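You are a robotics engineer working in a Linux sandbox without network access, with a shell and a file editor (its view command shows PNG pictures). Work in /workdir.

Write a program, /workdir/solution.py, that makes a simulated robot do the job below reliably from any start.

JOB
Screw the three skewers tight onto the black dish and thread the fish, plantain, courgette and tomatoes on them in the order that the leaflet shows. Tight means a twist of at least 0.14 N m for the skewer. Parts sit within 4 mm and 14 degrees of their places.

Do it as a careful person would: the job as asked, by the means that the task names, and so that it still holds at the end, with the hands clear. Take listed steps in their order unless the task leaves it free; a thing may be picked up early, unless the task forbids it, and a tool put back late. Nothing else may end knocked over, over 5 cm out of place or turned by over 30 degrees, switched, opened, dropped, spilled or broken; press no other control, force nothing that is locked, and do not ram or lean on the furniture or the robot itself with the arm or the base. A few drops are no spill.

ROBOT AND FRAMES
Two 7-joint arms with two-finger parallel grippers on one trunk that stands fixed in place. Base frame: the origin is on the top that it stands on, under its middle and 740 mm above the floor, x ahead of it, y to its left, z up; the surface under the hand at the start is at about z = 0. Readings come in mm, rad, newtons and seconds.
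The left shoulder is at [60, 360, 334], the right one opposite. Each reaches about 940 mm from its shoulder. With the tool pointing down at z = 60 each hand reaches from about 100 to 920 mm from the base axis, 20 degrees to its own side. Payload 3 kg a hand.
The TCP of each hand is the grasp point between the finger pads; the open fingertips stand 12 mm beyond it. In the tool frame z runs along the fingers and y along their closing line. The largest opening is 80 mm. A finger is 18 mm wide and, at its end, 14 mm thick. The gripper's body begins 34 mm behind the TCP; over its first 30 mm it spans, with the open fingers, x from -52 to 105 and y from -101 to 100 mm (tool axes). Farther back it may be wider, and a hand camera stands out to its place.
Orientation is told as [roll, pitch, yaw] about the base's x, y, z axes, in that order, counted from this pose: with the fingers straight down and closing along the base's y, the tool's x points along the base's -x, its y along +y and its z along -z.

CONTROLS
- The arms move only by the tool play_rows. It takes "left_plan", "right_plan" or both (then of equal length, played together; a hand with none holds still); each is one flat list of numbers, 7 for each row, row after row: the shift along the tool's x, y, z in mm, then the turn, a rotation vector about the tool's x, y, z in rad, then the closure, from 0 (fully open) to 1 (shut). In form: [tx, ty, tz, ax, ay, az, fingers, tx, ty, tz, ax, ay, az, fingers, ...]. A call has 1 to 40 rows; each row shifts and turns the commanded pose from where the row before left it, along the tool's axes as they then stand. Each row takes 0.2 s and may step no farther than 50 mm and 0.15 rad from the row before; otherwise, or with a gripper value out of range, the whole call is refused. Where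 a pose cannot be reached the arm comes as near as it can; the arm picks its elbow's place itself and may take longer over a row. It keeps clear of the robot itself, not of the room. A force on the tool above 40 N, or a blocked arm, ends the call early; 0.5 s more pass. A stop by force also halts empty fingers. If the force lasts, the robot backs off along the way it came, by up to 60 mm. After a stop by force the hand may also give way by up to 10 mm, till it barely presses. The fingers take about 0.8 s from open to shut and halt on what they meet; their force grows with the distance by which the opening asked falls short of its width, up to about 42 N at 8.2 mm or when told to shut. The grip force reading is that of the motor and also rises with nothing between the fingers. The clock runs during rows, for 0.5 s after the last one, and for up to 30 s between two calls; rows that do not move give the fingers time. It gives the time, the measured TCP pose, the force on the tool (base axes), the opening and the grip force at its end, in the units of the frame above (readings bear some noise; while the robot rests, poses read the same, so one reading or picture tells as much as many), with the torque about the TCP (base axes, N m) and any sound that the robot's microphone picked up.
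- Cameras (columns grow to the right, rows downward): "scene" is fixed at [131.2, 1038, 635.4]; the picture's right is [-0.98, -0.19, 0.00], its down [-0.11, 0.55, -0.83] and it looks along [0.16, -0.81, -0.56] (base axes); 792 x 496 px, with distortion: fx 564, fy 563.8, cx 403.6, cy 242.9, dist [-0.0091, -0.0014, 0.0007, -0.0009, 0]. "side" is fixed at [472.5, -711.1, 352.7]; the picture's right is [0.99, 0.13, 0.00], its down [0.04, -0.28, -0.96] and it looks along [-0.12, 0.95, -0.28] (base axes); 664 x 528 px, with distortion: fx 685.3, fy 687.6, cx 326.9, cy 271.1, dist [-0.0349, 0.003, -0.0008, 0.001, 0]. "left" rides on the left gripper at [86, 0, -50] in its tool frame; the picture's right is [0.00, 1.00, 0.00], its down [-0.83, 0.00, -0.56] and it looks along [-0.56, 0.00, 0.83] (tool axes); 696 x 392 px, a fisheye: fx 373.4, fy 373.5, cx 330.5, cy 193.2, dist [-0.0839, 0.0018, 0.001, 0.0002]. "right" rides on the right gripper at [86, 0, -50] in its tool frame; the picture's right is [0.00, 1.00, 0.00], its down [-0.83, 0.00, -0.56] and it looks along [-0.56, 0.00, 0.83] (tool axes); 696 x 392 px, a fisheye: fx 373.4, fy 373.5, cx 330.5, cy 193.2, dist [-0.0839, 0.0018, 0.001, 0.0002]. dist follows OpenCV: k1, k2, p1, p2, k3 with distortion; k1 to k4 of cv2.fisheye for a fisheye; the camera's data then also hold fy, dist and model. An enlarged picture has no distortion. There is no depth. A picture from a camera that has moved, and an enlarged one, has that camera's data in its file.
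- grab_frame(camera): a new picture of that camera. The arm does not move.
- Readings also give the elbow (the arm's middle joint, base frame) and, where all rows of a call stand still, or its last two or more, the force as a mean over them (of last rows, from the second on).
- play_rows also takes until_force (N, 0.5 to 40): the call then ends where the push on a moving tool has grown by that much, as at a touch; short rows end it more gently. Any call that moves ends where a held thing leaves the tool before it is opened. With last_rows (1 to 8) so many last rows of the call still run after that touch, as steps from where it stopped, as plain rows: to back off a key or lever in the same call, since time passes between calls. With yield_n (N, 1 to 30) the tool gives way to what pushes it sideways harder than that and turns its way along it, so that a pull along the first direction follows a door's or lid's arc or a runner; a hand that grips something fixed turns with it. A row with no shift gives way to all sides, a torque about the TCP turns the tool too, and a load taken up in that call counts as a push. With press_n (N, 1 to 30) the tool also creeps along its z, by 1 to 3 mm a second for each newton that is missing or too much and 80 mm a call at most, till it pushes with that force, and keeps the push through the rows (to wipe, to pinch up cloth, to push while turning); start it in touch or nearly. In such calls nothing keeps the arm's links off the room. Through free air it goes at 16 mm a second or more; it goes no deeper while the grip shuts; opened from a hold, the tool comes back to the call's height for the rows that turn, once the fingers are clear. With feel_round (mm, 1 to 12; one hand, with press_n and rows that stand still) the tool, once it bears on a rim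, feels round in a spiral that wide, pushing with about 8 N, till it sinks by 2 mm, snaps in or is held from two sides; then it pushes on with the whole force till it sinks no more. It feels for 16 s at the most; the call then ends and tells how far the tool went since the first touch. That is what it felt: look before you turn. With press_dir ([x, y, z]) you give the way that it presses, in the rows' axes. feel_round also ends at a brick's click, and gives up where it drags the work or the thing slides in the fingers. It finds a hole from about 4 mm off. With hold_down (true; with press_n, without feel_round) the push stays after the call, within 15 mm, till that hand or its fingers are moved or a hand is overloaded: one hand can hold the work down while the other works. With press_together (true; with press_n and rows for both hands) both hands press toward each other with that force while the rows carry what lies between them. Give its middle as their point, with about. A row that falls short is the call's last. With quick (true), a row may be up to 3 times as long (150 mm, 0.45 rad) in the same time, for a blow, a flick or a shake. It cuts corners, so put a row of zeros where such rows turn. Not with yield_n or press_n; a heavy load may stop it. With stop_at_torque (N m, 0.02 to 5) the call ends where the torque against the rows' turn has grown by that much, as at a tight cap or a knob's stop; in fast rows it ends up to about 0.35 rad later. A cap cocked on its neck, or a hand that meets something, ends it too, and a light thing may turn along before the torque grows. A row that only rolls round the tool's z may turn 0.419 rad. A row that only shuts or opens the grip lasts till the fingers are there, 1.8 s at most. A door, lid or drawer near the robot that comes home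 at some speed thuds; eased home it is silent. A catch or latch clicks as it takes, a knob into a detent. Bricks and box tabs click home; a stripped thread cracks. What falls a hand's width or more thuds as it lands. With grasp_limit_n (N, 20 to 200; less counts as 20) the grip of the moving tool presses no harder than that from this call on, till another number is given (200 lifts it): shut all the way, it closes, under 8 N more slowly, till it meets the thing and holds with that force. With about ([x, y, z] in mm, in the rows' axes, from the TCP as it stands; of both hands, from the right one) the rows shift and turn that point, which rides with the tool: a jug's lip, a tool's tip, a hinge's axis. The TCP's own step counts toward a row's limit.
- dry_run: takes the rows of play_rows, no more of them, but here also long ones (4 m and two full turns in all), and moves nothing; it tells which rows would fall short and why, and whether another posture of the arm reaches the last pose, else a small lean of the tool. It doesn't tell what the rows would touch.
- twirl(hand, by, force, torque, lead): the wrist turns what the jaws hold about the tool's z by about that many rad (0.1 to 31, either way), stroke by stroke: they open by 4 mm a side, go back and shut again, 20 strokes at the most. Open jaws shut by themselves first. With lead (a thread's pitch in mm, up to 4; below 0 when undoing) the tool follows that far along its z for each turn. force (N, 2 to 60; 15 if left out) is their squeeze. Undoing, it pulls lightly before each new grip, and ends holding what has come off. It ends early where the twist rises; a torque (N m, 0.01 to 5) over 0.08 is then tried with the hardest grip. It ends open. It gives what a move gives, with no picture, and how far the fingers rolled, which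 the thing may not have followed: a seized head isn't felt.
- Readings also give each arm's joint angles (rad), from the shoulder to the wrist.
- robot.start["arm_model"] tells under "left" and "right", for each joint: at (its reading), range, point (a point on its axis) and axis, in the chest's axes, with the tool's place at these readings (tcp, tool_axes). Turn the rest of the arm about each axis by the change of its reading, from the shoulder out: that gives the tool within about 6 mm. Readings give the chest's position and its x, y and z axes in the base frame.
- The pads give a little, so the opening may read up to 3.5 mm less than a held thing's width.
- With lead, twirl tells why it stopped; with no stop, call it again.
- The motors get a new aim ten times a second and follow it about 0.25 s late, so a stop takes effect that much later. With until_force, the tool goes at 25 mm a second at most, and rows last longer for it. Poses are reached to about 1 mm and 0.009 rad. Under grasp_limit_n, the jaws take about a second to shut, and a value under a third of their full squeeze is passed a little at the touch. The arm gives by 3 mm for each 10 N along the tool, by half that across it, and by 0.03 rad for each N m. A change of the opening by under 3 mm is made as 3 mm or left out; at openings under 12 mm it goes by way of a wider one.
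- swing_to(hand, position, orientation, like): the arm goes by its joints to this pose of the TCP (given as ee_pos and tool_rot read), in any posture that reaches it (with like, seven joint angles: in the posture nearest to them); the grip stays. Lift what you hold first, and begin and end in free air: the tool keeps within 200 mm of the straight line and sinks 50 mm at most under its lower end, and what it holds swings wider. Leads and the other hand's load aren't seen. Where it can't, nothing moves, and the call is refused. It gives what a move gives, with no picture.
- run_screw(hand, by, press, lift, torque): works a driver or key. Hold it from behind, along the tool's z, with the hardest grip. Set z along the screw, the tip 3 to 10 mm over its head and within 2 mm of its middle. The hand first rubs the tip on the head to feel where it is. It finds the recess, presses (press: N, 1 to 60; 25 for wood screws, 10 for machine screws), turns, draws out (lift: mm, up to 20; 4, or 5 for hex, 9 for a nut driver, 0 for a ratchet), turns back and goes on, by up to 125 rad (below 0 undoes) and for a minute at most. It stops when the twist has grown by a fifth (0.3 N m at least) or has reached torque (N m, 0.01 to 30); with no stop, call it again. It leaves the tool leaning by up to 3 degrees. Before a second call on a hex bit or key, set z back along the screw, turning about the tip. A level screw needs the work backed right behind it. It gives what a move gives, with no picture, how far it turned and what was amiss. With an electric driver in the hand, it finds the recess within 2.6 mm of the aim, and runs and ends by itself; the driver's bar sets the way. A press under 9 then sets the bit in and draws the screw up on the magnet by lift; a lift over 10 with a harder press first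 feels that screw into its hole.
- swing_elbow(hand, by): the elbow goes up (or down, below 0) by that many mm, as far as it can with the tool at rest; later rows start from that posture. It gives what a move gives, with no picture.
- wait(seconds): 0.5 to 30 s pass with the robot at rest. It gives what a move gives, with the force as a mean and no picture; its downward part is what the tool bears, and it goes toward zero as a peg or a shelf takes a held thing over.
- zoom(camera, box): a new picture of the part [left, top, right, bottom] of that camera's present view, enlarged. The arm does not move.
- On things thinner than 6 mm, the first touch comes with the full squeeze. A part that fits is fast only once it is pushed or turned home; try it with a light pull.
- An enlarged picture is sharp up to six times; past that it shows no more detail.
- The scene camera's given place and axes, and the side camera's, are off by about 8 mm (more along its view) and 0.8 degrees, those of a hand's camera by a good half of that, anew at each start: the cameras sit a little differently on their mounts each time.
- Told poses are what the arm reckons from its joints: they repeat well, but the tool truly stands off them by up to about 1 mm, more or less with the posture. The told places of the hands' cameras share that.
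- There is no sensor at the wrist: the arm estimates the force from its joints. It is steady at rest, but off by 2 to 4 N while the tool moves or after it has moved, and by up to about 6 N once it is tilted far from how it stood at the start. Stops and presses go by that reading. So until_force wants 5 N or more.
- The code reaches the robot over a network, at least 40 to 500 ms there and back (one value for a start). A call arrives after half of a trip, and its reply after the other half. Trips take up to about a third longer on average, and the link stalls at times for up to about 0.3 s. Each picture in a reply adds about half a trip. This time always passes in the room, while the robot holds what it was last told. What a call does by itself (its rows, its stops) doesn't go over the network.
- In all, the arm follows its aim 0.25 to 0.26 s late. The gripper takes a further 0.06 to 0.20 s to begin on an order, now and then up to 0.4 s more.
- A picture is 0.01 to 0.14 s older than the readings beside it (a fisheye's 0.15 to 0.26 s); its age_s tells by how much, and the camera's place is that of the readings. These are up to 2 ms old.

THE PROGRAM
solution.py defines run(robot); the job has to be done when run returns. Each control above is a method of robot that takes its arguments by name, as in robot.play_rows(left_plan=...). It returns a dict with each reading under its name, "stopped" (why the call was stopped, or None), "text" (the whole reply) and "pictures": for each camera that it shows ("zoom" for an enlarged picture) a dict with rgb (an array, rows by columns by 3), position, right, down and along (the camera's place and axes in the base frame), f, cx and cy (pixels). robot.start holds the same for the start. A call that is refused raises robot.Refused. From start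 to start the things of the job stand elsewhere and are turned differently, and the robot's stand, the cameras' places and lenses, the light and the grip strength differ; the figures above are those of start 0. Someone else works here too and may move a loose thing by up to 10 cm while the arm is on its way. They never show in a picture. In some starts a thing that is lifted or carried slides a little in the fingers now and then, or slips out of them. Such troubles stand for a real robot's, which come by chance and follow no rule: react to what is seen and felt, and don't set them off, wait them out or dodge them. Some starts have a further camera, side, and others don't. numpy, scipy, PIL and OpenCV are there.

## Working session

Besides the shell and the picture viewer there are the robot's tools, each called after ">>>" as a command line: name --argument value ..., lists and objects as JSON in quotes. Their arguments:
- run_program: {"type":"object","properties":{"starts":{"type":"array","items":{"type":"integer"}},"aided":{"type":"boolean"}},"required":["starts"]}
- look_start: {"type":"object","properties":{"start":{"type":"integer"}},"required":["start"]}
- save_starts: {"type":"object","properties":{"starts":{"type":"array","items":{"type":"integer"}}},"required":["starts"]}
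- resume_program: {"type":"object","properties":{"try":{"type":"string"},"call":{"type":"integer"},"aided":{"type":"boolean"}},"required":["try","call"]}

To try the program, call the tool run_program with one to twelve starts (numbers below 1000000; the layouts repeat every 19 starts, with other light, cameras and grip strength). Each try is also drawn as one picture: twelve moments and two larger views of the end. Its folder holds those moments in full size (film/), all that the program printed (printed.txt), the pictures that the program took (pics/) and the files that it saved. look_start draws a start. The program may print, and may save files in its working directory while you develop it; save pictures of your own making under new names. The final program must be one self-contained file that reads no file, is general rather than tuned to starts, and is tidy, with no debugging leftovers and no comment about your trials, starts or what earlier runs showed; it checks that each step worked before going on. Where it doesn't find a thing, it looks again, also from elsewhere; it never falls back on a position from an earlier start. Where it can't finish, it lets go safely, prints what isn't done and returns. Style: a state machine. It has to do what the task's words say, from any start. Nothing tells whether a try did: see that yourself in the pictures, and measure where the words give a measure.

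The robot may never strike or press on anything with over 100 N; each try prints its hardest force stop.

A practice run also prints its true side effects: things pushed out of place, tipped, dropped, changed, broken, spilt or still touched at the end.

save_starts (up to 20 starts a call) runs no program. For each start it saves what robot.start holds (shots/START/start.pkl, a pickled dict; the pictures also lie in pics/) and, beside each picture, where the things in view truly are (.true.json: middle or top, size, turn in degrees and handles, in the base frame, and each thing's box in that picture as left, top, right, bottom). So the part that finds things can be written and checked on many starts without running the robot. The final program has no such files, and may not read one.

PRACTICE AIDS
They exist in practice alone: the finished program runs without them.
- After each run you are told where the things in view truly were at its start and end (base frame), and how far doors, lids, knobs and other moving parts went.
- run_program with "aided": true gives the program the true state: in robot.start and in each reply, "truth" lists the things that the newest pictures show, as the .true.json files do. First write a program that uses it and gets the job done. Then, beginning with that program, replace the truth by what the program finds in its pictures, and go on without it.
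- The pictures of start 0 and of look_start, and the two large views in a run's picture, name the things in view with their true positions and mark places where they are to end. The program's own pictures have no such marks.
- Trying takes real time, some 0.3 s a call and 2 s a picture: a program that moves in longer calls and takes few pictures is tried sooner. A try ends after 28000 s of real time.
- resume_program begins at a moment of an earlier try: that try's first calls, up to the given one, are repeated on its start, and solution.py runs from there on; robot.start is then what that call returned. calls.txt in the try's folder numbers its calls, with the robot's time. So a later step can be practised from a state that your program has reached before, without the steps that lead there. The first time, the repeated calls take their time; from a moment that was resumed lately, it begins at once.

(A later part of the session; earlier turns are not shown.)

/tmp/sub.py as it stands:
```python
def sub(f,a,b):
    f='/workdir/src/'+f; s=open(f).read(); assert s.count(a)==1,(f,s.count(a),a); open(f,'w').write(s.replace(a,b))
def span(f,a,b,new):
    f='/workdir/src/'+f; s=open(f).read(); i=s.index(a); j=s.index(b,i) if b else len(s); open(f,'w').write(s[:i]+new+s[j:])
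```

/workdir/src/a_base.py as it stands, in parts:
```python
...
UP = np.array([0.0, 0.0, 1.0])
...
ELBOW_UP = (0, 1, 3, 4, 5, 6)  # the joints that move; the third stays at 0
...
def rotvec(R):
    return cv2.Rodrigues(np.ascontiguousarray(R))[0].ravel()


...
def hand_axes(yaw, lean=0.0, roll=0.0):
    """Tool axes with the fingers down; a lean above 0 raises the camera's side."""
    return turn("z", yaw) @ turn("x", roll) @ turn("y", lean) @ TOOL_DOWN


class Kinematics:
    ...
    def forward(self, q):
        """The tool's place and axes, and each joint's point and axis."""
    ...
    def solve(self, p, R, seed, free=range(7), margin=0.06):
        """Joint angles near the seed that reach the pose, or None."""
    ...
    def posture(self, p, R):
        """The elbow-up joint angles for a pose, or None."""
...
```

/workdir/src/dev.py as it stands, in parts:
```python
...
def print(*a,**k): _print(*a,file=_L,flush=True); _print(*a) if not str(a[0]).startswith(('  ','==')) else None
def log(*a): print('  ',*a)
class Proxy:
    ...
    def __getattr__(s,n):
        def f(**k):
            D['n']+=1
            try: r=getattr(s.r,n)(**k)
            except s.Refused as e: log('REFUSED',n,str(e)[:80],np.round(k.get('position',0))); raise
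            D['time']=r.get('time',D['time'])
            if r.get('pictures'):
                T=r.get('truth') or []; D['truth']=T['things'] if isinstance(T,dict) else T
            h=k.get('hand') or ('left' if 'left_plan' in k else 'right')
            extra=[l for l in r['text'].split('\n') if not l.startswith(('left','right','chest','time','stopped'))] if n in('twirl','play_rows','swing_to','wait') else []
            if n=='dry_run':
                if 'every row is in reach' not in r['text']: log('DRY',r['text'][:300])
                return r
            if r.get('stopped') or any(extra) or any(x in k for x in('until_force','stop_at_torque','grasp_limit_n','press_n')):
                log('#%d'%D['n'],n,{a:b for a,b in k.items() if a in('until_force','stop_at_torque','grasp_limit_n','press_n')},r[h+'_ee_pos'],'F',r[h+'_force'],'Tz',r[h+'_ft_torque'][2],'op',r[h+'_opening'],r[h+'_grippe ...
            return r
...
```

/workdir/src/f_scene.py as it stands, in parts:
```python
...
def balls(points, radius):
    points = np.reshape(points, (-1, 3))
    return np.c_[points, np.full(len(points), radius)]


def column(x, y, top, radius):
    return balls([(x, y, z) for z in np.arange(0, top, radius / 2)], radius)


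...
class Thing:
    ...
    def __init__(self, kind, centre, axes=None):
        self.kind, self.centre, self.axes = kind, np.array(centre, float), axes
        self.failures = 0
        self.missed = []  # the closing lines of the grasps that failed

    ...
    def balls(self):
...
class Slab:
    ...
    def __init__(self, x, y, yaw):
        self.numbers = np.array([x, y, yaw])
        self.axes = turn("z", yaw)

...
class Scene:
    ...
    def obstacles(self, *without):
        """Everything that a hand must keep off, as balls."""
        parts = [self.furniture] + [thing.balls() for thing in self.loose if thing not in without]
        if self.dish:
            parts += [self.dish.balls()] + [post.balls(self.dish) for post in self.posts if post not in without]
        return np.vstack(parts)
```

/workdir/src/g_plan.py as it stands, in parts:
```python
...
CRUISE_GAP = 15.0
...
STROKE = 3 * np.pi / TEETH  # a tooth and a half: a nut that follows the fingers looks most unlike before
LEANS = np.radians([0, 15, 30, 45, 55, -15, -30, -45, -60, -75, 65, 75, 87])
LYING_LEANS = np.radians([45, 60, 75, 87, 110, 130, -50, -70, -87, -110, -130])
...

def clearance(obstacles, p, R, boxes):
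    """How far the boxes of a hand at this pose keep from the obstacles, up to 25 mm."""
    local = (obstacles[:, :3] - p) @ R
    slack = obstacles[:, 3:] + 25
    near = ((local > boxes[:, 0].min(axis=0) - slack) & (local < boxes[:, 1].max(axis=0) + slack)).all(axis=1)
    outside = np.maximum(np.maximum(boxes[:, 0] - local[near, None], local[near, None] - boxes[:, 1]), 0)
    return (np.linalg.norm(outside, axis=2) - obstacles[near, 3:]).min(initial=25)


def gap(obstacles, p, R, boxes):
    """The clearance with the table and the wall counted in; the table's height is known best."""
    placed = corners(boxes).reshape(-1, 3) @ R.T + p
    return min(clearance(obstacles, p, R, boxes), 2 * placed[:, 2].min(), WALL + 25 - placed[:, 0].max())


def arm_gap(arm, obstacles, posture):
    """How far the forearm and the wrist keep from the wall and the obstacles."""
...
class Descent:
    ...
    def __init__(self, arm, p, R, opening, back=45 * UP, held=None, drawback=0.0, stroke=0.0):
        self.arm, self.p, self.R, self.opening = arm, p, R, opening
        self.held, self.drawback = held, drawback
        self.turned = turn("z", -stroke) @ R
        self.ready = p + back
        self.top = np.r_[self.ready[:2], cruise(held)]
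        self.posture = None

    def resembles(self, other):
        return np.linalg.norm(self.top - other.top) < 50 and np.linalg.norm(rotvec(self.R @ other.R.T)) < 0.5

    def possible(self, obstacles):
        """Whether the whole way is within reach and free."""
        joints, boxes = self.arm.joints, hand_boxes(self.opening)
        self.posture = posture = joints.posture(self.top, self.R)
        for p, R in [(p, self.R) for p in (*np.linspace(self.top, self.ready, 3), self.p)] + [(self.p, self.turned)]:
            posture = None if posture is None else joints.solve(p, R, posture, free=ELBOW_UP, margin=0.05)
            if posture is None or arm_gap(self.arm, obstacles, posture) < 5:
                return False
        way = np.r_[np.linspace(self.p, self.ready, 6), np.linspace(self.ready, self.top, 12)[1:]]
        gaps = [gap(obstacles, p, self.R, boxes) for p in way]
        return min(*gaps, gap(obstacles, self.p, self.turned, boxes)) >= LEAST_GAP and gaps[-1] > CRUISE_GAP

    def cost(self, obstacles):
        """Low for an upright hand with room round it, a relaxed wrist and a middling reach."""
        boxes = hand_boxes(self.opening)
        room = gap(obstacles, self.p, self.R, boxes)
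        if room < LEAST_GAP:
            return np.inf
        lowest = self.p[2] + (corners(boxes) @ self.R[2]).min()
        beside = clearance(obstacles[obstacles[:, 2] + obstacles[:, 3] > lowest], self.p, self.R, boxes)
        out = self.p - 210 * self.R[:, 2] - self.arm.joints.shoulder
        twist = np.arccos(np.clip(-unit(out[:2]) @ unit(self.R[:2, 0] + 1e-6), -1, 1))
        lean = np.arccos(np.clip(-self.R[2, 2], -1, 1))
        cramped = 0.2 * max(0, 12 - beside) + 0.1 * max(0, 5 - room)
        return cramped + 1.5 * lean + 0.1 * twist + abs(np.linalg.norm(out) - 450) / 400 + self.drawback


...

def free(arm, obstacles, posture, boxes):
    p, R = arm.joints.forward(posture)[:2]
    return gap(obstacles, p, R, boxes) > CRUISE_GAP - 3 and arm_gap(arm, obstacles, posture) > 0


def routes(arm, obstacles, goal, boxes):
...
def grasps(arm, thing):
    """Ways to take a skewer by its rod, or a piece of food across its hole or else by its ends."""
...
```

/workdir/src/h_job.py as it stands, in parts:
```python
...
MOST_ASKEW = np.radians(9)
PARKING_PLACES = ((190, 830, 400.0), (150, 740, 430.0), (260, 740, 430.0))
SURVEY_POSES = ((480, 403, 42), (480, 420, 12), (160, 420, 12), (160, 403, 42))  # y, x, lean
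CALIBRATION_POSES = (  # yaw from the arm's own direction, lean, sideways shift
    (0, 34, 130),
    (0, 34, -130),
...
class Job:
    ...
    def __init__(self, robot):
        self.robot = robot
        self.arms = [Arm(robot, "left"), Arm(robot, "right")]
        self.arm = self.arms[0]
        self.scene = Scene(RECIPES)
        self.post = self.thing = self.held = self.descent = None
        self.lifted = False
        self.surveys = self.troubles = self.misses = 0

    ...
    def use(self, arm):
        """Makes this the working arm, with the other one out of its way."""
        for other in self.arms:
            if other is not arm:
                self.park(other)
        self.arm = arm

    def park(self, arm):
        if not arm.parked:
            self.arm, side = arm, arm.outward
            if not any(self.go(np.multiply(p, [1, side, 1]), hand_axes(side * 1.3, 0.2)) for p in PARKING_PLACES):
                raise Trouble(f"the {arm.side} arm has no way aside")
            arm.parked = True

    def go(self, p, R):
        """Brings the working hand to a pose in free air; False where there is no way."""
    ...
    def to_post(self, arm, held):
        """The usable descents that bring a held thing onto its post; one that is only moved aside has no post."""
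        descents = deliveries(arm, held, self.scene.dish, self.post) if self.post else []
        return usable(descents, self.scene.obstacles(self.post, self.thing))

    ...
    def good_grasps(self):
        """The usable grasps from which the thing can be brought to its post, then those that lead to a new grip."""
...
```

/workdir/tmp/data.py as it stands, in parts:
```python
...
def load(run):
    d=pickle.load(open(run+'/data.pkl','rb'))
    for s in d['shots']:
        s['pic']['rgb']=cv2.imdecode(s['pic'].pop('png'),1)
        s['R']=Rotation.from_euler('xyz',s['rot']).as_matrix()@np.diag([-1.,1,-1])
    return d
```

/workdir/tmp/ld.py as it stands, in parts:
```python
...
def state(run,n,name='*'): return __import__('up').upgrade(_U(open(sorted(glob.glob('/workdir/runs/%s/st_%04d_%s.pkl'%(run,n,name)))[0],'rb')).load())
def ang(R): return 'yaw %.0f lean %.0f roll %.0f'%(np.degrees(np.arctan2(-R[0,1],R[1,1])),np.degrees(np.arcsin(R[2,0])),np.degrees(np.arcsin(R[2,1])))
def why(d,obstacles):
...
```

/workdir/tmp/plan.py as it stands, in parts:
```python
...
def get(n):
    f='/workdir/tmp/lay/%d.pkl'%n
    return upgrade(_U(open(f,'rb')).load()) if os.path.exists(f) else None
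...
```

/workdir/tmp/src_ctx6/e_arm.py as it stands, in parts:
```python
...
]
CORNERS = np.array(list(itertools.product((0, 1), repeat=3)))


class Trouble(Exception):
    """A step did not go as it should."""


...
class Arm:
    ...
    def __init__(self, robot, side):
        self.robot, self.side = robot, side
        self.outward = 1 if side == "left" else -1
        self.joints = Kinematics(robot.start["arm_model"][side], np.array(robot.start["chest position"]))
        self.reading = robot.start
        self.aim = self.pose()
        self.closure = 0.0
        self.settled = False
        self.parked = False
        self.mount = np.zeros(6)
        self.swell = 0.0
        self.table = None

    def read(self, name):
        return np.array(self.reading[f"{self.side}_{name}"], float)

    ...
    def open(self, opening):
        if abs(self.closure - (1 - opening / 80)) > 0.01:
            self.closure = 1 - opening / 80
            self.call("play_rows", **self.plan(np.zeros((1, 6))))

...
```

```bash
cd /workdir && cat tmp/t37.py; echo -----; cat tmp/plan.py; echo ----; cat tmp/ld.py; echo ---; cat tmp/x.sh; cat tmp/f; cat tmp/up.py; ls runs | tail -20
```

```text
from ld import *
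from scipy.optimize import least_squares
D=pickle.load(open('probeD.pkl','rb')); seen=set(); D=[d for d in D if not (tuple(d['p'].round(-0))+d['tag'][1:3] in seen or seen.add(tuple(d['p'].round(-0))+d['tag'][1:3]))]
N=dict(y1=25,z1=0,r1=20,y2=65,z2=-70,r2=45,x3=86,z3=-50,r3=25,r4=55,r5=60,r6=55,x0=60,z0=90,R0=100,R1=70,R2=75,L=60,R3=75,xs=0,hs=110,Rs=70,Rp=40,Ro=55,zo=334,Rq=60)
names=list(N); x0=np.array(list(N.values()),float)
ax=np.array([0.966,0.259,0]); E=np.array([51,-330,649.]); S=np.array([60,-360,334.])
def model(x,d):
    g=dict(zip(names,x)); globals().update({'_'+k:v for k,v in g.items()})
    loc=np.r_[balls([(0,s*_y1,_z1) for s in(1,-1)],_r1),balls([(0,s*_y2,_z2) for s in(1,.5,0,-.5,-1)],_r2),balls([(_x3,0,_z3)],_r3),balls([(0,0,z) for z in np.linspace(-130,-210,4)],_r4)]
    M=np.r_[np.c_[loc[:,:3]@d['R'].T+d['p'],loc[:,3]],balls(np.linspace(d['pts'][6],d['pts'][5],3),_r5),balls(np.linspace(d['pts'][5],d['pts'][3],10),_r6)]
    F=[balls([(_x0,s*360,_z0) for s in(1,-1)],_R0),balls([(_xs,0,z) for z in np.linspace(0,_hs,4)],_Rs),balls([(-25,0,z) for z in np.linspace(100,800,20)],_Rp),balls([(60,360,z) for z in np.linspace(180,_zo,6)],_Ro),balls([(60,360,450)],_Rq),
       balls([(60,-360,z) for z in np.linspace(180,334,7)],_R1),balls(np.linspace(S,E,12),_R2),balls([S+t*_L*ax for t in np.linspace(-1,1,5)],_R3)]
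    out=[]
    for i,f in enumerate(F):
        m=M[:12] if i in(3,4) else M
        e=distance.cdist(m[:,:3],f[:,:3])-m[:,3:]-f[:,3]; out.append((e.min(),np.unravel_index(e.argmin(),e.shape)[0]))
    return out
def res(x):
    r=[]
    for d in D:
        o=[e for e,_ in model(x,d)]; b,a=min(o[:5]),min(o[5:])
        r+=[a,min(b,0)] if d['other'] else [b,min(a,0)]
    return np.r_[r,(x-x0)/15]
x=least_squares(res,x0,loss='soft_l1',f_scale=3,max_nfev=40).x; r=res(x)[:2*len(D):2]
print(len(D),dict(zip(names,x.round().astype(int).tolist()))); print(np.percentile(r,[0,5,25,50,75,95,100]).round())
for d,e in zip(D,r):
    if abs(e)>18: o=model(x,d); i=np.argmin([a for a,_ in o]); print(d['tag'],d['row'],d['other'],d['p'].round(),round(e),i,o[i][1])
-----
# offline planner check over saved scenes: python plan.py [layouts]
from ld import *
import time,os
from up import upgrade
from t2 import views as dviews
N={'fish':FISH,'plan':PLANTAIN,'cour':COURGETTE,'cher':TOMATO,'skew':SKEWER}
class Rb: pass
def from_data(r):
    d=dviews(r); n=int(r.split('start')[1]); rb=Rb(); rb.start=pickle.load(open('/workdir/shots/%d/start.pkl'%(n%19),'rb')); j=Job(rb); j.robot=None
    for a in j.arms: a.robot=None; a.reading={k:v for k,v in a.reading.items() if k!='pictures'}
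    def mk2(s):
        v=View(s['pic'],s['R'],s['mount'],s['T']); padded=finger_boxes(80)+[[-3],[3]]
        v.open=~np.any([v.cover(s['p']+b@s['R'].T) for b in corners(padded)],axis=0); return v
    V=[mk2(s) for s in d['shots'] if s['tag']=='survey']; sc=j.scene; sc.map_table(V); sc.dish=sc.find_dish(V)
    for t in d['truth']:
        if t['size'][0]>60: continue
        k=N[t['name'][:4]]; c=np.array(t['centre'],float); A=turn('z',np.radians(t['yaw']))
        S=[s for s in d['shots'] if s['kind']=='zoom' and s['tag']==t['name']+' %d %d'%tuple(t['centre'][:2])]
        if k is SKEWER: c[2]=30.5; A=np.eye(3)
        elif t['tilt']>3:
            G=[g for g in (Glimpse(mk2(s),k,c) for s in S) if g.found]
            if len(G)>1: c,A,_=resting_pose(G,c)
            else: print('no fit',t)
        sc.loose.append(Thing(k,c,A))
    return j
def get(n):
    f='/workdir/tmp/lay/%d.pkl'%n
    return upgrade(_U(open(f,'rb')).load()) if os.path.exists(f) else None
from ld import _U
class _P(pickle.Pickler):
    def persistent_id(s,o):
        if isinstance(o,Kind): return ('kind',o.name)
def check(n,j):
    sc=j.scene; out=[]; t0=time.time()
    def first(g): return next(iter(g),None)
    while True:
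        st=j.choose_offline()
        if st is None: break
        if st=='stuck': out.append('STUCK'); break
        th,post=j.thing,j.post; tag=''
        if th.axes is None: th.axes=np.eye(3); tag='?'
        for it in range(4):
            g=first(j.good_grasps())
            if g is None: tag+='X'; break
            j.arm=g.arm; d=first(j.to_post(g.arm,g.held))
            if d: break
            d=first(j.to_stand(g.arm,g.held)); tag+="s" if d else "a"; d=d or first(j.to_table(g.arm,g.held)); A=d.R@g.held.axes; th.centre=d.p+d.R@g.held.centre
            if A[2,2]>0.7: A=from_rotvec(np.cross(A[:,2],UP)/max(1e-9,np.linalg.norm(np.cross(A[:,2],UP)))*np.arccos(min(1,A[2,2])))@A; th.centre[2]=th.kind.height/2 or 18.5
            th.axes=A
        else: tag+='X'
        out.append(th.kind.name[0]+j.arm.side[0].upper()+tag+(str(th.centre[:2].round()) if 'X' in tag else ''))
        if 'X' in tag: th.failures+=3; continue
        sc.loose.remove(th)
        if th.kind is SKEWER:
            post.has_skewer=post.screwed=post.tight=True
            for w in (rod_grasps,nut_grasps):
                L=list(j.with_either_arm(lambda arm:w(arm,sc.dish,post),post)); out[-1]+='%d'%min(9,len(L)) if L else 'NONE'
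        else: post.threaded+=1
    print(n,' '.join(out),'%.0fs'%(time.time()-t0),flush=True)
def choose_offline(s):
    s.use=lambda arm:setattr(s,'arm',arm); r=s.choose()
    return None if r==s.finish else 'stuck' if s.thing.failures>5 else 1
Job.choose_offline=choose_offline
if __name__=='__main__':
    os.makedirs('lay',exist_ok=True)
    if sys.argv[1]=='make':
        for r in sorted(glob.glob('/workdir/runs/01[45]_*')):
            os.chdir('/workdir'); r=r[9:]; _P(open('/workdir/tmp/lay/%d.pkl'%(int(r.split('start')[1])%19),'wb')).dump(from_data(r))
    else:
        for n in (range(19) if sys.argv[1]=='all' else map(int,sys.argv[1:])):
            j=get(n)
            if j: check(n,j)
----
from sh import *
import h_job
class _U(pickle.Unpickler):
    def persistent_load(s,p): return KN[p[1]] if p[0]=='kind' else None if p[0]=='robot' else getattr(h_job,p[1]) if p[0]=='class' else p[1]
def state(run,n,name='*'): return __import__('up').upgrade(_U(open(sorted(glob.glob('/workdir/runs/%s/st_%04d_%s.pkl'%(run,n,name)))[0],'rb')).load())
def ang(R): return 'yaw %.0f lean %.0f roll %.0f'%(np.degrees(np.arctan2(-R[0,1],R[1,1])),np.degrees(np.arcsin(R[2,0])),np.degrees(np.arcsin(R[2,1])))
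def why(d,obstacles):
    obstacles=around(obstacles,d.p,400); j,boxes=d.arm.joints,hand_boxes(d.opening)
    g=gap(obstacles,d.p,d.R,boxes)
    if g<LEAST_GAP:
        k=np.argmin([gap(obstacles,d.p,d.R,b[None]) for b in boxes]); i=np.argmin([clearance(o[None],d.p,d.R,boxes[k][None]) for o in obstacles]); return 'end %.0f box %d %s'%(g,k,obstacles[i].round())
    q=j.posture(d.top,d.R)
    if q is None: return 'top reach'
    for p,R in [(p,d.R) for p in (*np.linspace(d.top,d.ready,3),d.p)]+[(d.p,d.turned)]:
        q=j.solve(p,R,q,free=ELBOW_UP,margin=0.05)
        if q is None: return 'reach'
        if arm_gap(d.arm,obstacles,q)<5: return 'arm gap'
    way=np.r_[np.linspace(d.p,d.ready,6),np.linspace(d.ready,d.top,12)[1:]]; gaps=[gap(obstacles,p,d.R,boxes) for p in way]
    if min(gaps)<LEAST_GAP: return 'way %d %.0f'%(np.argmin(gaps),min(gaps))
    if gaps[-1]<=CRUISE_GAP: return 'top gap %.0f'%gaps[-1]
    if gap(obstacles,d.p,d.turned,boxes)<LEAST_GAP: return 'turned'
    return 'OK'
if __name__=='__main__':
    j=state(sys.argv[1],int(sys.argv[2])); O=j.scene.obstacles(j.thing); print(j.thing.centre,j.thing.axes.T)
    for arm in j.arms:
        for d in list(grasps(arm,j.thing))[1::3]:
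            w=why(d,O); print(arm.side,ang(d.R),d.held.axes[:,2].round(2),w,(any(j.to_post(arm,d.held)),any(j.to_stand(arm,d.held))) if w=='OK' else '') if arm.side in sys.argv or w=='OK' else 0
---
#!/bin/bash
cd /workdir; f=$(ls /workdir/runs/$1/st_$(printf %04d $2)_*.pkl | tail -1); echo $f; python build.py dev $f; [ -n "$3" ] && cat $3 >> solution.py; true
#!/bin/bash
# filtered log
/workdir/tmp/lg $1 $2 $3 | grep -v "^ #.*'uf': 8.* $\|^ dish\|'lim': 32\|knurl sk\|TRUTH tw" | sed -e 's/F \[[^]]*\] Tz [^ ]* //; s/\.\([], ]\)/\1/g; s/[()]//g' | cut -c1-150
def upgrade(j):
    import numpy as np
    from scipy import ndimage
    sc=j.scene
    if not hasattr(sc,'unconfirmed'):
        sc.unconfirmed=[]; sc.table=ndimage.binary_erosion(sc.table&~sc.leaflet,iterations=4,border_value=1)
    return j
_old=upgrade
def upgrade(j):
    _old(j)
    for t in j.scene.loose+[j.thing]*bool(j.thing): t.__dict__.setdefault('missed',[])
    for p in j.scene.posts: p.__dict__.setdefault('failures',0)
    j.__dict__.setdefault('lifted',False)
    return j
034_start33
034_start34
034_start35
035_start10
035_start14
035_start33
036_start29
037_start29
038_start39
038_start40
038_start41
038_start42
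039_start41
040_start39
041_start43
041_start44
041_start45
041_start46
041_start47
042_start46
```

```bash
cd /workdir && tmp/f 041_start45 760 900 | cut -c1-330 | head -50; echo; tmp/f 041_start46 720 900 | cut -c1-330 | head -70
```

```text
== #767 t=1386 pick right 'plantain', [185, -298, 11], 2
 DRY right hand would fall short: row 2 row 2: the arm would meet the robot's body; short by 37.0 mm and 0.0 rad; no clear posture reaches the last po
 REFUSED swing_to it found no way there; nothing moved [195 -293 235]
 REFUSED swing_to it found no way there; nothing moved [191 -288 235]
 REFUSED swing_to it found no way there; nothing moved [196 -302 235]
 no descent
== #774 t=1400 make_room left 'plantain', [185, -298, 11], 2
make_room: there is no way to the plantain
== #774 t=1400 locate left 'plantain', [185, -298, 11], 2
 REFUSED swing_to it found no way there; nothing moved [222 -320 235]
 REFUSED swing_to it found no way there; nothing moved [228 -298 235]
 REFUSED swing_to it found no way there; nothing moved [222 -277 235]
 REFUSED swing_to it found no way there; nothing moved [207 -261 235]
 fit 2 [186.2 -299.1 12.1] tilt 2 yaw 13 q 0.84 || err [1.2 -0.1 1.1] tilt 0 yaw 158.0
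== #787 t=1415 pick left 'plantain', [186, -299, 11], 2
 REFUSED swing_to it found no way there; nothing moved [196 -294 235]
 REFUSED swing_to it found no way there; nothing moved [192 -289 235]
 REFUSED swing_to it found no way there; nothing moved [197 -302 235]
 DRY right hand would fall short: row 2 row 2: the arm would meet the robot's body; short by 38.0 mm and 0.0 rad; no clear posture reaches the last po
 no descent
== #793 t=1430 make_room right 'plantain', [186, -299, 11], 2
make_room: there is no way to the plantain
== #793 t=1430 locate right 'plantain', [186, -299, 11], 2
 fit 2 [185.2 -298.4 11 ] tilt 1 yaw 14 q 0.92 || err [0.2 0.6 -0 ] tilt 0 yaw 158.0
== #801 t=1439 pick right 'plantain', [185, -298, 11], 2
 DRY right hand would fall short: row 2 row 2: the arm would meet the robot's body; short by 37.0 mm and 0.0 rad; no clear posture reaches the last po
 REFUSED swing_to it found no way there; nothing moved [195 -293 235]
 REFUSED swing_to it found no way there; nothing moved [191 -289 235]
 REFUSED swing_to it found no way there; nothing moved [196 -302 235]
 no descent
== #808 t=1452 make_room left 'plantain', [185, -298, 11], 2
make_room: there is no way to the plantain
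== #808 t=1452 locate left 'plantain', [185, -298, 11], 2
 REFUSED swing_to it found no way there; nothing moved [223 -320 235]
 REFUSED swing_to it found no way there; nothing moved [228 -298 235]
 REFUSED swing_to it found no way there; nothing moved [223 -277 235]
 REFUSED swing_to it found no way there; nothing moved [207 -261 235]
 #817 swing_to {} [229.1, -211.1, 219.8] op 80.0 0.0 stopped left hand: the arm was blocked arm near the other arm; the commanded pose is
locate: stopped left hand: the arm was blocked arm near the other arm; the commanded pose is now the measured one
== #817 t=1463 recover left 'plantain', [185, -298, 11], 2
 #818 wait {} [190.1, -829.9, 399.7] op 79.8 0.1 stops so far: 1
 #819 {} [229.8, -211.0, 235.1] op 80.0 0.0 stops so far: 1
== #819 t=1465 survey left 'plantain', [185, -298, 11], 2
 #820 swing_to {} [402.1, 570.3, 430.1] op 80.0 0.0 stops so far: 1
 #821 wait {} [189.9, -830.0, 399.7] op 79.8 0.1 stops so far: 1
 #823 swing_to {} [419.7, 570.0, 430.0] op 80.0 0.2 stops so far: 1
 #824 wait {} [190.1, -829.9, 399.7] op 79.8 0.1 stops so far: 1
 #826 swing_to {} [419.8, 249.2, 429.9] op 80.0 0.1 stops so far: 1
 #827 wait {} [190.1, -829.9, 399.7] op 79.8 0.0 stops so far: 1
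 #829 swing_to {} [403.2, 250.0, 430.3] op 80.0 0.1 stops so far: 1

== #726 t=1142 pick right 'fish', [165, 287, 13], 1
 REFUSED swing_to it found no way there; nothing moved [174 280 235]
 REFUSED swing_to it found no way there; nothing moved [176 285 235]
 REFUSED swing_to it found no way there; nothing moved [190 267 235]
 REFUSED swing_to it found no way there; nothing moved [196 282 235]
 REFUSED swing_to it found no way there; nothing moved [194 298 235]
 DRY left hand would fall short: row 2 row 2: the arm would meet the robot's body; short by 14.0 mm and 0.0 rad; no clear posture reaches the last pos
 DRY left hand would fall short: row 2 row 2: the arm would meet the robot's body; short by 18.0 mm and 0.0 rad; no clear posture reaches the last pos
 DRY left hand would fall short: row 2 row 2: the arm would meet the robot's body; short by 18.0 mm and 0.0 rad; no clear posture reaches the last pos
 no descent
== #739 t=1164 make_room left 'fish', [165, 287, 13], 1
make_room: there is no way to the fish
== #739 t=1164 locate left 'tomato', [182, -355, 18], 0
 REFUSED swing_to it found no way there; nothing moved [225 -355 235]
 REFUSED swing_to it found no way there; nothing moved [219 -333 235]
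 REFUSED swing_to it found no way there; nothing moved [203 -317 235]
 REFUSED swing_to it found no way there; nothing moved [219 -333 235]
 REFUSED swing_to it found no way there; nothing moved [203 -317 235]
 REFUSED swing_to it found no way there; nothing moved [225 -355 235]
 fit 2 [180.6 -351.6 13.2] tilt 1 yaw -1 q 0.94 || err [-1.4 1.4 -0.8] tilt 180 yaw -61.0
== #754 t=1175 pick left 'tomato', [181, -351, 14], 0
 REFUSED swing_to it found no way there; nothing moved [192 -349 235]
 REFUSED swing_to it found no way there; nothing moved [192 -355 235]
 REFUSED swing_to it found no way there; nothing moved [197 -324 235]
 REFUSED swing_to it found no way there; nothing moved [209 -336 235]
 REFUSED swing_to it found no way there; nothing moved [213 -352 235]
 DRY right hand would fall short: row 2 row 2: the arm would meet the robot's body; short by 20.0 mm and 0.0 rad; no clear posture reaches the last po
 no descent
== #762 t=1186 make_room right 'tomato', [181, -351, 14], 0
make_room: there is no way to the tomato
== #762 t=1186 locate right 'fish', [165, 287, 13], 1
 REFUSED swing_to it found no way there; nothing moved [208 287 235]
 REFUSED swing_to it found no way there; nothing moved [202 265 235]
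 REFUSED swing_to it found no way there; nothing moved [202 309 235]
 REFUSED swing_to it found no way there; nothing moved [186 249 235]
 fit 2 [164.9 287.2 12.7] tilt 4 yaw 50 q 0.75 || err [-1.1 1.2 -0.3] tilt 0 yaw -40.0
== #774 t=1196 pick right 'fish', [165, 287, 13], 1
 REFUSED swing_to it found no way there; nothing moved [174 280 235]
 REFUSED swing_to it found no way there; nothing moved [176 285 235]
 REFUSED swing_to it found no way there; nothing moved [190 267 235]
 REFUSED swing_to it found no way there; nothing moved [196 282 235]
 REFUSED swing_to it found no way there; nothing moved [194 299 235]
 DRY left hand would fall short: row 2 row 2: the arm would meet the robot's body; short by 14.0 mm and 0.0 rad; no clear posture reaches the last pos
 DRY left hand would fall short: row 2 row 2: the arm would meet the robot's body; short by 18.0 mm and 0.0 rad; no clear posture reaches the last pos
 DRY left hand would fall short: row 2 row 2: the arm would meet the robot's body; short by 18.0 mm and 0.0 rad; no clear posture reaches the last pos
 no descent
== #787 t=1218 make_room left 'fish', [165, 287, 13], 1
make_room: there is no way to the fish
== #787 t=1218 locate left 'tomato', [181, -351, 14], 0
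 REFUSED swing_to it found no way there; nothing moved [224 -351 235]
 REFUSED swing_to it found no way there; nothing moved [218 -330 235]
 REFUSED swing_to it found no way there; nothing moved [202 -314 235]
 REFUSED swing_to it found no way there; nothing moved [218 -330 235]
 REFUSED swing_to it found no way there; nothing moved [224 -351 235]
 REFUSED swing_to it found no way there; nothing moved [202 -314 235]
 fit 2 [180.8 -351.7 12.6] tilt 1 yaw -2 q 0.84 || err [-1.2 1.3 -1.4] tilt 180 yaw -61.0
== #801 t=1228 pick left 'tomato', [181, -351, 14], 0
 REFUSED swing_to it found no way there; nothing moved [192 -349 235]
 REFUSED swing_to it found no way there; nothing moved [192 -355 235]
 REFUSED swing_to it found no way there; nothing moved [198 -324 235]
 REFUSED swing_to it found no way there; nothing moved [209 -336 235]
 REFUSED swing_to it found no way there; nothing moved [213 -352 235]
 DRY right hand would fall short: row 2 row 2: the arm would meet the robot's body; short by 20.0 mm and 0.0 rad; no clear posture reaches the last po
 DRY right hand would fall short: row 2 row 2: the arm would meet the robot's body; short by 25.0 mm and 0.0 rad; no clear posture reaches the last po
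 no descent
== #811 t=1240 make_room right 'tomato', [181, -351, 14], 0
make_room: there is no way to the tomato
== #811 t=1240 locate right 'fish', [165, 287, 13], 1
 REFUSED swing_to it found no way there; nothing moved [202 309 235]
 REFUSED swing_to it found no way there; nothing moved [208 287 235]
```

```bash
cd /workdir && rm -rf tmp/src_ctx7 && cp -r src tmp/src_ctx7 && cd tmp && cat > ed1.py <<'EOF'
from sub import *
sub('e_arm','''class Trouble(Exception):''','''PARKING_PLACES = ((190, 830, 400.0), (150, 740, 430.0), (260, 740, 430.0))


class Trouble(Exception):''')
sub('e_arm','''repeat=3)))


PARKING''','''repeat=3)))
PARKING''')
sub('e_arm','''        self.reading = robot.start
''','''        self.parking = [(np.multiply(p, [1, self.outward, 1]), hand_axes(self.outward * 1.3, 0.2)) for p in PARKING_PLACES]
        self.bounds = None
        self.reading = robot.start
''')
sub('h_job','''PARKING_PLACES = ((190, 830, 400.0), (150, 740, 430.0), (260, 740, 430.0))
''','')
sub('h_job','''            self.arm, side = arm, arm.outward
            if not any(self.go(np.multiply(p, [1, side, 1]), hand_axes(side * 1.3, 0.2)) for p in PARKING_PLACES):
''','''            self.arm = arm
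            if not any(self.go(*pose) for pose in arm.parking):
''')
sub('h_job','''        self.arm = self.arms[0]
''','''        for arm, other in (self.arms, self.arms[::-1]):
            arm.bounds = robot_bounds(other)
        self.arm = self.arms[0]
''')
sub('g_plan','''

def clearance(''','''SWING_GAP = 20.0
HAND_BALLS = np.r_[
    balls([(0, y, -43) for y in (-9, 9)], 41),
    balls([(0, y, -57) for y in np.linspace(-75, 75, 5)], 26),
    balls((68, 0, -71), 27),
    balls([(0, 0, z) for z in np.linspace(-130, -210, 4)], 44),
]


def robot_bounds(parked):
    """The room round the trunk and a parked arm that the robot keeps the other arm out of, as balls."""
    _, _, points, axes = parked.joints.forward(parked.joints.posture(*parked.parking[0]))
    shoulder = points[0]
    return np.r_[
        balls([(60, side * 360, 101) for side in (1, -1)], 114),
        column(-25, 0, 800, 50),
        balls(np.linspace(shoulder - 154 * UP, shoulder, 5), 68),
        balls(np.linspace(shoulder, points[2], 10), 80),
        balls(np.linspace(shoulder - 79 * axes[1], shoulder + 79 * axes[1], 5), 80),
    ]


def body_gap(arm, posture):
    """How far the hand, the wrist and the forearm keep from those bounds, and the hand from its own shoulder."""
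    p, R, points, _ = arm.joints.forward(posture)
    hand = np.c_[HAND_BALLS[:, :3] @ R.T + p, HAND_BALLS[:, 3]]
    links = np.r_[hand, balls(np.linspace(points[6], points[5], 3), 45), balls(np.linspace(points[5], points[3], 8), 76)]
    own = balls(np.linspace(points[0] - 154 * UP, points[0] - 14 * UP, 5), 83)
    return min((distance.cdist(a[:, :3], b[:, :3]) - a[:, 3:] - b[:, 3]).min() for a, b in ((links, arm.bounds), (hand, own)))


def clearance(''')
EOF
python ed1.py; cat sub.py; cat >> up.py <<'EOF'
_old2=upgrade
def upgrade(j):
    _old2(j)
    import sys, numpy as np
    G=type(j).__init__.__globals__
    for a in j.arms: a.parking=[(np.multiply(p,[1,a.outward,1]),G['hand_axes'](a.outward*1.3,0.2)) for p in G['PARKING_PLACES']]
    for a,o in (j.arms,j.arms[::-1]): a.bounds=G['robot_bounds'](o)
    return j
EOF
cat > t38.py <<'EOF'
from ld import *
j=state('041_start46',726); arm=j.arms[0]; o=j.arms[1]
print(o.joints.forward(o.joints.posture(*o.parking[0]))[2].round(), o.joints.forward(o.joints.posture(*o.parking[0]))[3][1])
D=pickle.load(open('probeD.pkl','rb')); print(D[0].keys())
E=[]
for d in D:
    q=arm.joints.posture(d['p'],d['R'])
    if q is not None: E.append((body_gap(arm,q),d['other']))
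E=np.array(E,float)
for k in (0,1): print(k,np.percentile(E[E[:,1]==k,0],[0,5,25,50,75,95,100]).round())
EOF
export OMP_NUM_THREADS=1; python t38.py
```

```text
def sub(f,a,b):
    f='/workdir/src/'+f; s=open(f).read(); assert s.count(a)==1,(f,s.count(a),a); open(f,'w').write(s.replace(a,b))
def span(f,a,b,new):
    f='/workdir/src/'+f; s=open(f).read(); i=s.index(a); j=s.index(b,i) if b else len(s); open(f,'w').write(s[:i]+new+s[j:])Traceback (most recent call last):
  File "/workdir/tmp/ed1.py", line 2, in <module>
    sub('e_arm','''class Trouble(Exception):''','''PARKING_PLACES = ((190, 830, 400.0), (150, 740, 430.0), (260, 740, 430.0))
    ~~~^^^^^^^^^^^^^^^^^^^^^^^^^^^^^^^^^^^^^^^^^^^^^^^^^^^^^^^^^^^^^^^^^^^^^^^^^^^^^^^^^^^^^^^^^^^^^^^^^^^^^^^^^^^^^^^^^^^^^^
    
    
    
    
    class Trouble(Exception):''')
    ^^^^^^^^^^^^^^^^^^^^^^^^^^^^^
  File "/workdir/tmp/sub.py", line 2, in sub
    f='/workdir/src/'+f; s=open(f).read(); assert s.count(a)==1,(f,s.count(a),a); open(f,'w').write(s.replace(a,b))
                           ~~~~^^^
FileNotFoundError: [Errno 2] No such file or directory: '/workdir/src/e_arm'
Traceback (most recent call last):
  File "/workdir/tmp/t38.py", line 2, in <module>
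    j=state('041_start46',726); arm=j.arms[0]; o=j.arms[1]
  File "/workdir/tmp/ld.py", line 5, in state
    def state(run,n,name='*'): return __import__('up').upgrade(_U(open(sorted(glob.glob('/workdir/runs/%s/st_%04d_%s.pkl'%(run,n,name)))[0],'rb')).load())
                                      ~~~~~~~~~~~~~~~~~~~~~~~~^^^^^^^^^^^^^^^^^^^^^^^^^^^^^^^^^^^^^^^^^^^^^^^^^^^^^^^^^^^^^^^^^^^^^^^^^^^^^^^^^^^^^^^^^^^^
  File "/workdir/tmp/up.py", line 21, in upgrade
    for a,o in (j.arms,j.arms[::-1]): a.bounds=G['robot_bounds'](o)
                                               ~^^^^^^^^^^^^^^^^
KeyError: 'robot_bounds'
```

```bash
cd /workdir/tmp && sed -i "s|f='/workdir/src/'+f;|f='/workdir/src/'+f.removesuffix('.py')+'.py';|" sub.py && python ed1.py; export OMP_NUM_THREADS=1; python t38.py
```

```text
[[  60. -360.  334.]
 [  60. -360.  334.]
 [  52. -330.  649.]
 [  74. -410.  657.]
 [ 178. -787.  620.]
 [ 178. -787.  620.]
 [ 195. -849.  498.]] [0.96 0.27 0.  ]
dict_keys(['p', 'R', 'q', 'pts', 'other', 'tag', 'row', 'qo'])
0 [-72. -68. -44.  -5.   2.  12.  23.]
1 [-53. -39.  -7.  -2.   4.  18.  32.]
```

```bash
cd /workdir/tmp && cat > t38.py <<'EOF'
from ld import *
j=state('041_start46',726); arm=j.arms[0]; o=j.arms[1]
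D=pickle.load(open('probeD.pkl','rb'))
E=[]; seen=set()
for d in D:
    q=d['q']; g=body_gap(arm,q); k=tuple(d['p'].round(-1))
    E.append((g,d['other']))
    if abs(g)>20 and k not in seen:
        seen.add(k)
        p,R,points,_=arm.joints.forward(q); hand=np.c_[HAND_BALLS[:, :3] @ R.T + p, HAND_BALLS[:, 3]]
        a=np.r_[hand, balls(np.linspace(points[6], points[5], 3), 45), balls(np.linspace(points[5], points[3], 8), 76)]; b=arm.bounds
        e=distance.cdist(a[:, :3], b[:, :3]) - a[:, 3:] - b[:, 3]; i,m=np.unravel_index(e.argmin(),e.shape)
        print(d['tag'],d['other'],d['p'].round(),round(g),round(e.min()),i,b[m].round())
EOF
export OMP_NUM_THREADS=1; python t38.py | head -40
```

```text
('other', 0, 0, 20, 90) False [ 60. -30. 292.] -40 -40 7 [-25.   0. 375.  50.]
('other', 0, 0, 310, 90) True [  60. -175.  310.] -39 -39 17 [-25.   0. 550.  50.]
('other', 0, 90, 100, 90) False [ 60. -30. 312.] -44 -44 2 [-25.   0. 375.  50.]
('other', 0, 90, 310, 90) True [  60. -222.  310.] -37 -37 18 [-25.   0. 575.  50.]
('other', 0, 180, 20, 90) False [ 60. -30. 123.] -23 -23 15 [-25.   0. 325.  50.]
('other', 0, 180, 170, 90) False [ 60. -66. 170.] -38 -38 15 [-25.   0. 375.  50.]
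('other', 0, 180, 235, 90) False [  60. -181.  235.] -41 -41 17 [-25.   0. 500.  50.]
('other', 40, -45, 170, 90) True [  60. -255.  170.] -25 -25 18 [-25.   0. 450.  50.]
('other', 40, -45, 235, 90) True [  60. -241.  235.] -22 -22 17 [-25.   0. 475.  50.]
('other', 40, -135, 20, 90) False [ 60. -30. 419.] -55 -55 8 [-25.   0. 525.  50.]
('other', 40, -135, 235, 5) True [ 332. -336.  235.] 22 22 9 [ 136. -339.  334.   80.]
('other', 40, 180, 20, 65) False [ 152. -162.   20.] -27 -27 19 [-25.   0. 400.  50.]
('other', 40, 180, 20, 90) False [106. -26. 431.] -67 -67 11 [-25.   0. 600.  50.]
('other', 40, 180, 100, 65) False [ 152. -162.  100.] -33 -33 18 [-25.   0. 425.  50.]
('other', 40, 180, 170, 65) True [ 135. -200.  170.] -52 -52 18 [-25.   0. 475.  50.]
('other', 40, 180, 235, 65) True [ 144. -180.  235.] -49 -49 17 [-25.   0. 475.  50.]
('other', 40, 180, 310, 35) True [ 284. -203.  310.] 23 23 6 [ 136. -339.  334.   80.]
('other', 40, 180, 310, 65) True [ 153. -161.  310.] -46 -46 17 [-25.   0. 550.  50.]
('other', -25, 0, 170, 65) True [ 131. -209.  170.] -28 -28 18 [-25.   0. 475.  50.]
('other', -25, 0, 235, 5) True [ 353. -334.  235.] 22 22 15 [ 136. -339.  334.   80.]
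('other', -25, 45, 20, 90) False [ 60. -30. 181.] -55 -55 10 [-25.   0. 350.  50.]
('other', -25, 45, 235, 90) False [ 60. -48. 235.] -67 -67 11 [-25.   0. 425.  50.]
('other', -25, 45, 310, 90) False [ 60. -65. 310.] -72 -72 11 [-25.   0. 500.  50.]
('other', -25, 90, 20, 65) True [ 118. -236.   20.] -61 -61 19 [-25.   0. 375.  50.]
('other', -25, 90, 20, 90) False [ 60. -30. 332.] -62 -62 2 [-25.   0. 375.  50.]
('other', -25, 90, 100, 65) False [ 114. -244.  100.] -44 -44 18 [-25.   0. 400.  50.]
('other', -25, 90, 170, 65) True [  98. -278.  170.] -23 -23 18 [-25.   0. 450.  50.]
('other', 60, -90, 235, 5) True [ 221. -346.  235.] -23 -23 6 [ 136. -339.  334.   80.]
('other', 60, -90, 310, 65) True [ 107. -259.  310.] -25 -25 17 [-25.   0. 525.  50.]
('other', 60, -140, 20, 90) False [ 87. -27. 430.] -42 -42 8 [-25.   0. 500.  50.]
('other', 60, -140, 100, 5) False [ 307. -338.  100.] 23 23 6 [  60. -360.  101.  114.]
('other', 60, -140, 100, 65) False [182. -98. 100.] -23 -23 11 [-25.   0. 200.  50.]
('other', 60, -140, 170, 65) False [ 177. -110.  170.] -31 -31 11 [-25.   0. 275.  50.]
('other', 60, -140, 235, 65) False [ 169. -126.  235.] -38 -38 11 [-25.   0. 350.  50.]
('other', 60, -140, 310, 5) True [ 359. -334.  310.] 32 32 6 [ 136. -339.  334.   80.]
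('other', 60, -140, 310, 65) True [ 117. -238.  310.] -49 -49 17 [-25.   0. 500.  50.]
```

```bash
cd /workdir/tmp && cat > ed2.py <<'EOF'
from sub import *
span('g_plan','def body_gap(','def clearance(','''def apart(some, others):
    """The least distance between two sets of balls."""
    return (distance.cdist(some[:, :3], others[:, :3]) - some[:, 3:] - others[:, 3]).min()


def hand_balls(p, R):
    return np.c_[HAND_BALLS[:, :3] @ R.T + p, HAND_BALLS[:, 3]]


def body_gap(arm, posture):
    """How far the hand, the wrist and the forearm keep from those bounds, and the hand from its own shoulder."""
    p, R, points, _ = arm.joints.forward(posture)
    hand = hand_balls(p, R)
    links = np.r_[balls(np.linspace(points[6], points[5], 3), 45), balls(np.linspace(points[5], points[3], 8), 76)]
    shoulder = balls(np.linspace(points[0] - 154 * UP, points[0] - 14 * UP, 5), 83)
    return min(apart(np.r_[hand, links], arm.bounds), apart(hand, shoulder))


''')
sub('g_plan','''        self.posture = None

    def resembles(self, other):
        return np.linalg.norm(self.top - other.top) < 50 and np.linalg.norm(rotvec(self.R @ other.R.T)) < 0.5
''','''
    def resembles(self, other):
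        return np.linalg.norm(self.top - other.top) < 50 and np.linalg.norm(rotvec(self.R @ other.R.T)) < 0.15
''')
sub('g_plan','''        self.posture = posture = joints.posture(self.top, self.R)
        for p, R in [(p, self.R) for p in (*np.linspace(self.top, self.ready, 3), self.p)] + [(self.p, self.turned)]:
            posture = None if posture is None else joints.solve(p, R, posture, free=ELBOW_UP, margin=0.05)
            if posture is None or arm_gap(self.arm, obstacles, posture) < 5:
                return False
''','''        posture = joints.posture(self.top, self.R)
        if posture is None or body_gap(self.arm, posture) < SWING_GAP + 3:
            return False
        for p, R in [(p, self.R) for p in (*np.linspace(self.top, self.ready, 3), self.p)] + [(self.p, self.turned)]:
            posture = joints.solve(p, R, posture, free=ELBOW_UP, margin=0.05)
            if posture is None or arm_gap(self.arm, obstacles, posture) < 5 or body_gap(self.arm, posture) < -6:
                return False
''')
sub('g_plan','''        cramped = 0.2 * max(0, 12 - beside) + 0.1 * max(0, 5 - room)
''','''        cramped = 0.2 * max(0, 12 - beside) + 0.1 * max(0, 5 - room)
        cramped += 0.1 * max(0, 15 - apart(hand_balls(self.p, self.R), self.arm.bounds))
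''')
sub('g_plan','''def free(arm, obstacles, posture, boxes):
    p, R = arm.joints.forward(posture)[:2]
    return gap(obstacles, p, R, boxes) > CRUISE_GAP - 3 and arm_gap(arm, obstacles, posture) > 0
''','''def free(arm, obstacles, posture, boxes):
    p, R = arm.joints.forward(posture)[:2]
    clear_of_robot = body_gap(arm, posture) >= min(SWING_GAP, body_gap(arm, arm.read("joint angles")) - 1)
    return clear_of_robot and gap(obstacles, p, R, boxes) > CRUISE_GAP - 3 and arm_gap(arm, obstacles, posture) > 0
''')
sub('g_plan','LEANS = np.radians([0, 15, 30, 45, 55, -15,','LEANS = np.radians([0, 15, 30, 45, 55, -15,')
sub('dev','''            if n=='dry_run':''','''            if n=='swing_to' and not r.get('stopped') and np.abs(np.array(r[h+'_joint angles'])-k['like']).max()>0.2: log('POSTURE',np.array(r[h+'_joint angles']),np.array(k['like']))
            if n=='dry_run':''')
EOF
python ed2.py; grep -n "\.posture\b" ../src/*.py | grep -v joints.posture; sed -i "s/    if q is None: return 'top reach'/    if q is None: return 'top reach'\n    if body_gap(d.arm,q)<SWING_GAP+3: return 'top body'/; s/        if arm_gap(d.arm,obstacles,q)<5: return 'arm gap'/&\n        if body_gap(d.arm,q)<-6: return 'body'/" ld.py
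cat > t39.py <<'EOF'
from ld import *
for r,n in (('041_start45',767),('041_start46',726),('041_start46',754)):
    j=state(r,n,'pick'); print(j.thing.kind.name,j.thing.centre.round())
    for g in itertools.islice(j.good_grasps(),4):
        q=g.arm.joints.posture(g.p,g.R); print('  ',g.arm.side,ang(g.R),g.p.round(),round(body_gap(g.arm,q)),any(j.to_post(g.arm,g.held)))
EOF
export OMP_NUM_THREADS=1; python t39.py; time python plan.py all
```

```text
plantain [ 185. -298.   11.]
fish [165. 287.  13.]
tomato [ 181. -351.   14.]
0 sL99 sL95 sR99 cR fL pL tL cL fL tL cL pR pR tL fL 19s
1 sR99 sR99 sR91 pR cR fL fL tL cL pL tL cR tR fL pLs 20s
2 sR99 sR99 sR99 fR cR pR fRs tR cR pR tR cR tR fR pL 16s
3 sR99 sR99 sR97 pR cR fL cL fLs tR cR tR pL fRs tR pL 18s
4 sRNONE7 sR99 sR99 cR pLssssX[276. -76.] fL pLssssX[500. -16.] pLssssX[ 248. -224.] pRssssX[500. -16.] pRssssX[276. -76.] pRssssX[ 248. -224.] STUCK 270s
5 sR99 sR99 sR99 pR cR fL tL fL cR tR cR pL pL fR tR 25s
6 sR99 sR99 sR92 pR cR fR fR tR cR pR tR cR fL tL pL 17s
7 sR99 sR99 sR97 fR pR cR fR tR cR cR pL tR fLs tR pRX[ 185. -299.] pRX[ 185. -299.] STUCK 24s
8 sR99 sR99 sR99 pR cR fR tR cR fL pL tR cR pR fRX[166. 286.] tRX[ 182. -353.] fRX[166. 286.] tRX[ 182. -353.] STUCK 19s
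9 sR99 sR99 sR99 pL cL fL tL fL cL pL cR tR tR pR fL 17s
10 sR99 sR99 sR99 cR pR fR fR tR cR cR tR pL fL pL tRX[ 181. -404.] tRX[ 181. -404.] STUCK 16s
11 sR99 sR99 sR99 pR cR fL tL cL fL pL tL cR tR pL fLs 19s
12 sR99 sR99 sR99 pR cR fL tL fL cR tR pR cR tR pL fL 15s
13 sL99 sL95 sL99 fRs cR pL cL tL fL tL cL pLs fLs tL pL 26s
14 sR99 sR99 sR99 pR cR fR tR fL cL pL tR cR tR fL pL 14s
15 sR99 sR99 sR99 pR cR fL tL cL fL?s tL cL pL tL fLs pL 24s
Still running in the background as job /tmp/bash_jobs.1000/63749517bfa8 (pid 9692).
```

```bash
kill -- -$(cat /tmp/bash_jobs.1000/63749517bfa8/pid); cd /workdir/tmp && cat > t40.py <<'EOF'
from ld import *
from collections import Counter
for r,n,s in (('041_start45',767,1),('041_start46',726,0),('041_start46',754,1)):
    j=state(r,n,'pick'); print(j.thing.kind.name,j.thing.centre.round(),j.thing.axes[:,2].round(2)); O=j.scene.obstacles(j.thing); arm=j.arms[s]
    C=Counter(); 
    for d in grasps(arm,j.thing):
        w=why(d,O); C[w.split()[0]+' '+(w.split()[1] if w[:3] in('top','arm') else '')]+=1
        if w in('body','top body','reach','top reach') and d.R[2,0]>0.7:
            q=arm.joints.posture(d.p,d.R); qt=arm.joints.posture(d.top,d.R); print('  ',w,ang(d.R),d.p.round(),q is not None and round(body_gap(arm,q)),qt is not None and round(body_gap(arm,qt)))
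    print(C)
EOF
export OMP_NUM_THREADS=1; python t40.py | awk 'NR%3==1 || /Counter|^[a-z]/' | head -70
```

```text
plantain [ 185. -298.   11.] [ 0. -0.  1.]
   top reach yaw 88 lean 45 roll 0 [ 185. -298.   23.] False False
Counter({'end ': 542, 'top reach': 33, 'body ': 1})
fish [165. 287.  13.] [ 0. -0.  1.]
   body yaw -39 lean 45 roll 0 [165. 287.  25.] False 52
   body yaw -24 lean 45 roll 0 [165. 287.  22.] False 52
   body yaw -9 lean 45 roll 0 [165. 287.  19.] False 49
   body yaw -9 lean 45 roll 0 [165. 287.  28.] False 49
   top reach yaw 6 lean 45 roll 0 [165. 287.  25.] False False
   top reach yaw 21 lean 45 roll 0 [165. 287.  25.] False False
   top reach yaw -84 lean 45 roll -0 [165. 287.  22.] False False
   body yaw -69 lean 45 roll 0 [165. 287.  19.] False 48
   reach yaw -69 lean 45 roll 0 [165. 287.  28.] False 48
   body yaw -54 lean 45 roll 0 [165. 287.  25.] False 51
Counter({'end ': 646, 'top reach': 54, 'body ': 18, 'reach ': 2})
tomato [ 181. -351.   14.] [0. 0. 1.]
   body yaw 14 lean 45 roll -0 [ 181. -351.   18.] False 45
   reach yaw 29 lean 45 roll 0 [ 181. -351.   20.] False 43
   top reach yaw 59 lean 45 roll 0 [ 181. -351.   18.] False False
   top reach yaw -46 lean 45 roll -0 [ 181. -351.   20.] False False
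   body yaw -16 lean 45 roll -0 [ 181. -351.   18.] False 44
Counter({'end ': 546, 'top reach': 22, 'body ': 6, 'reach ': 2})
```

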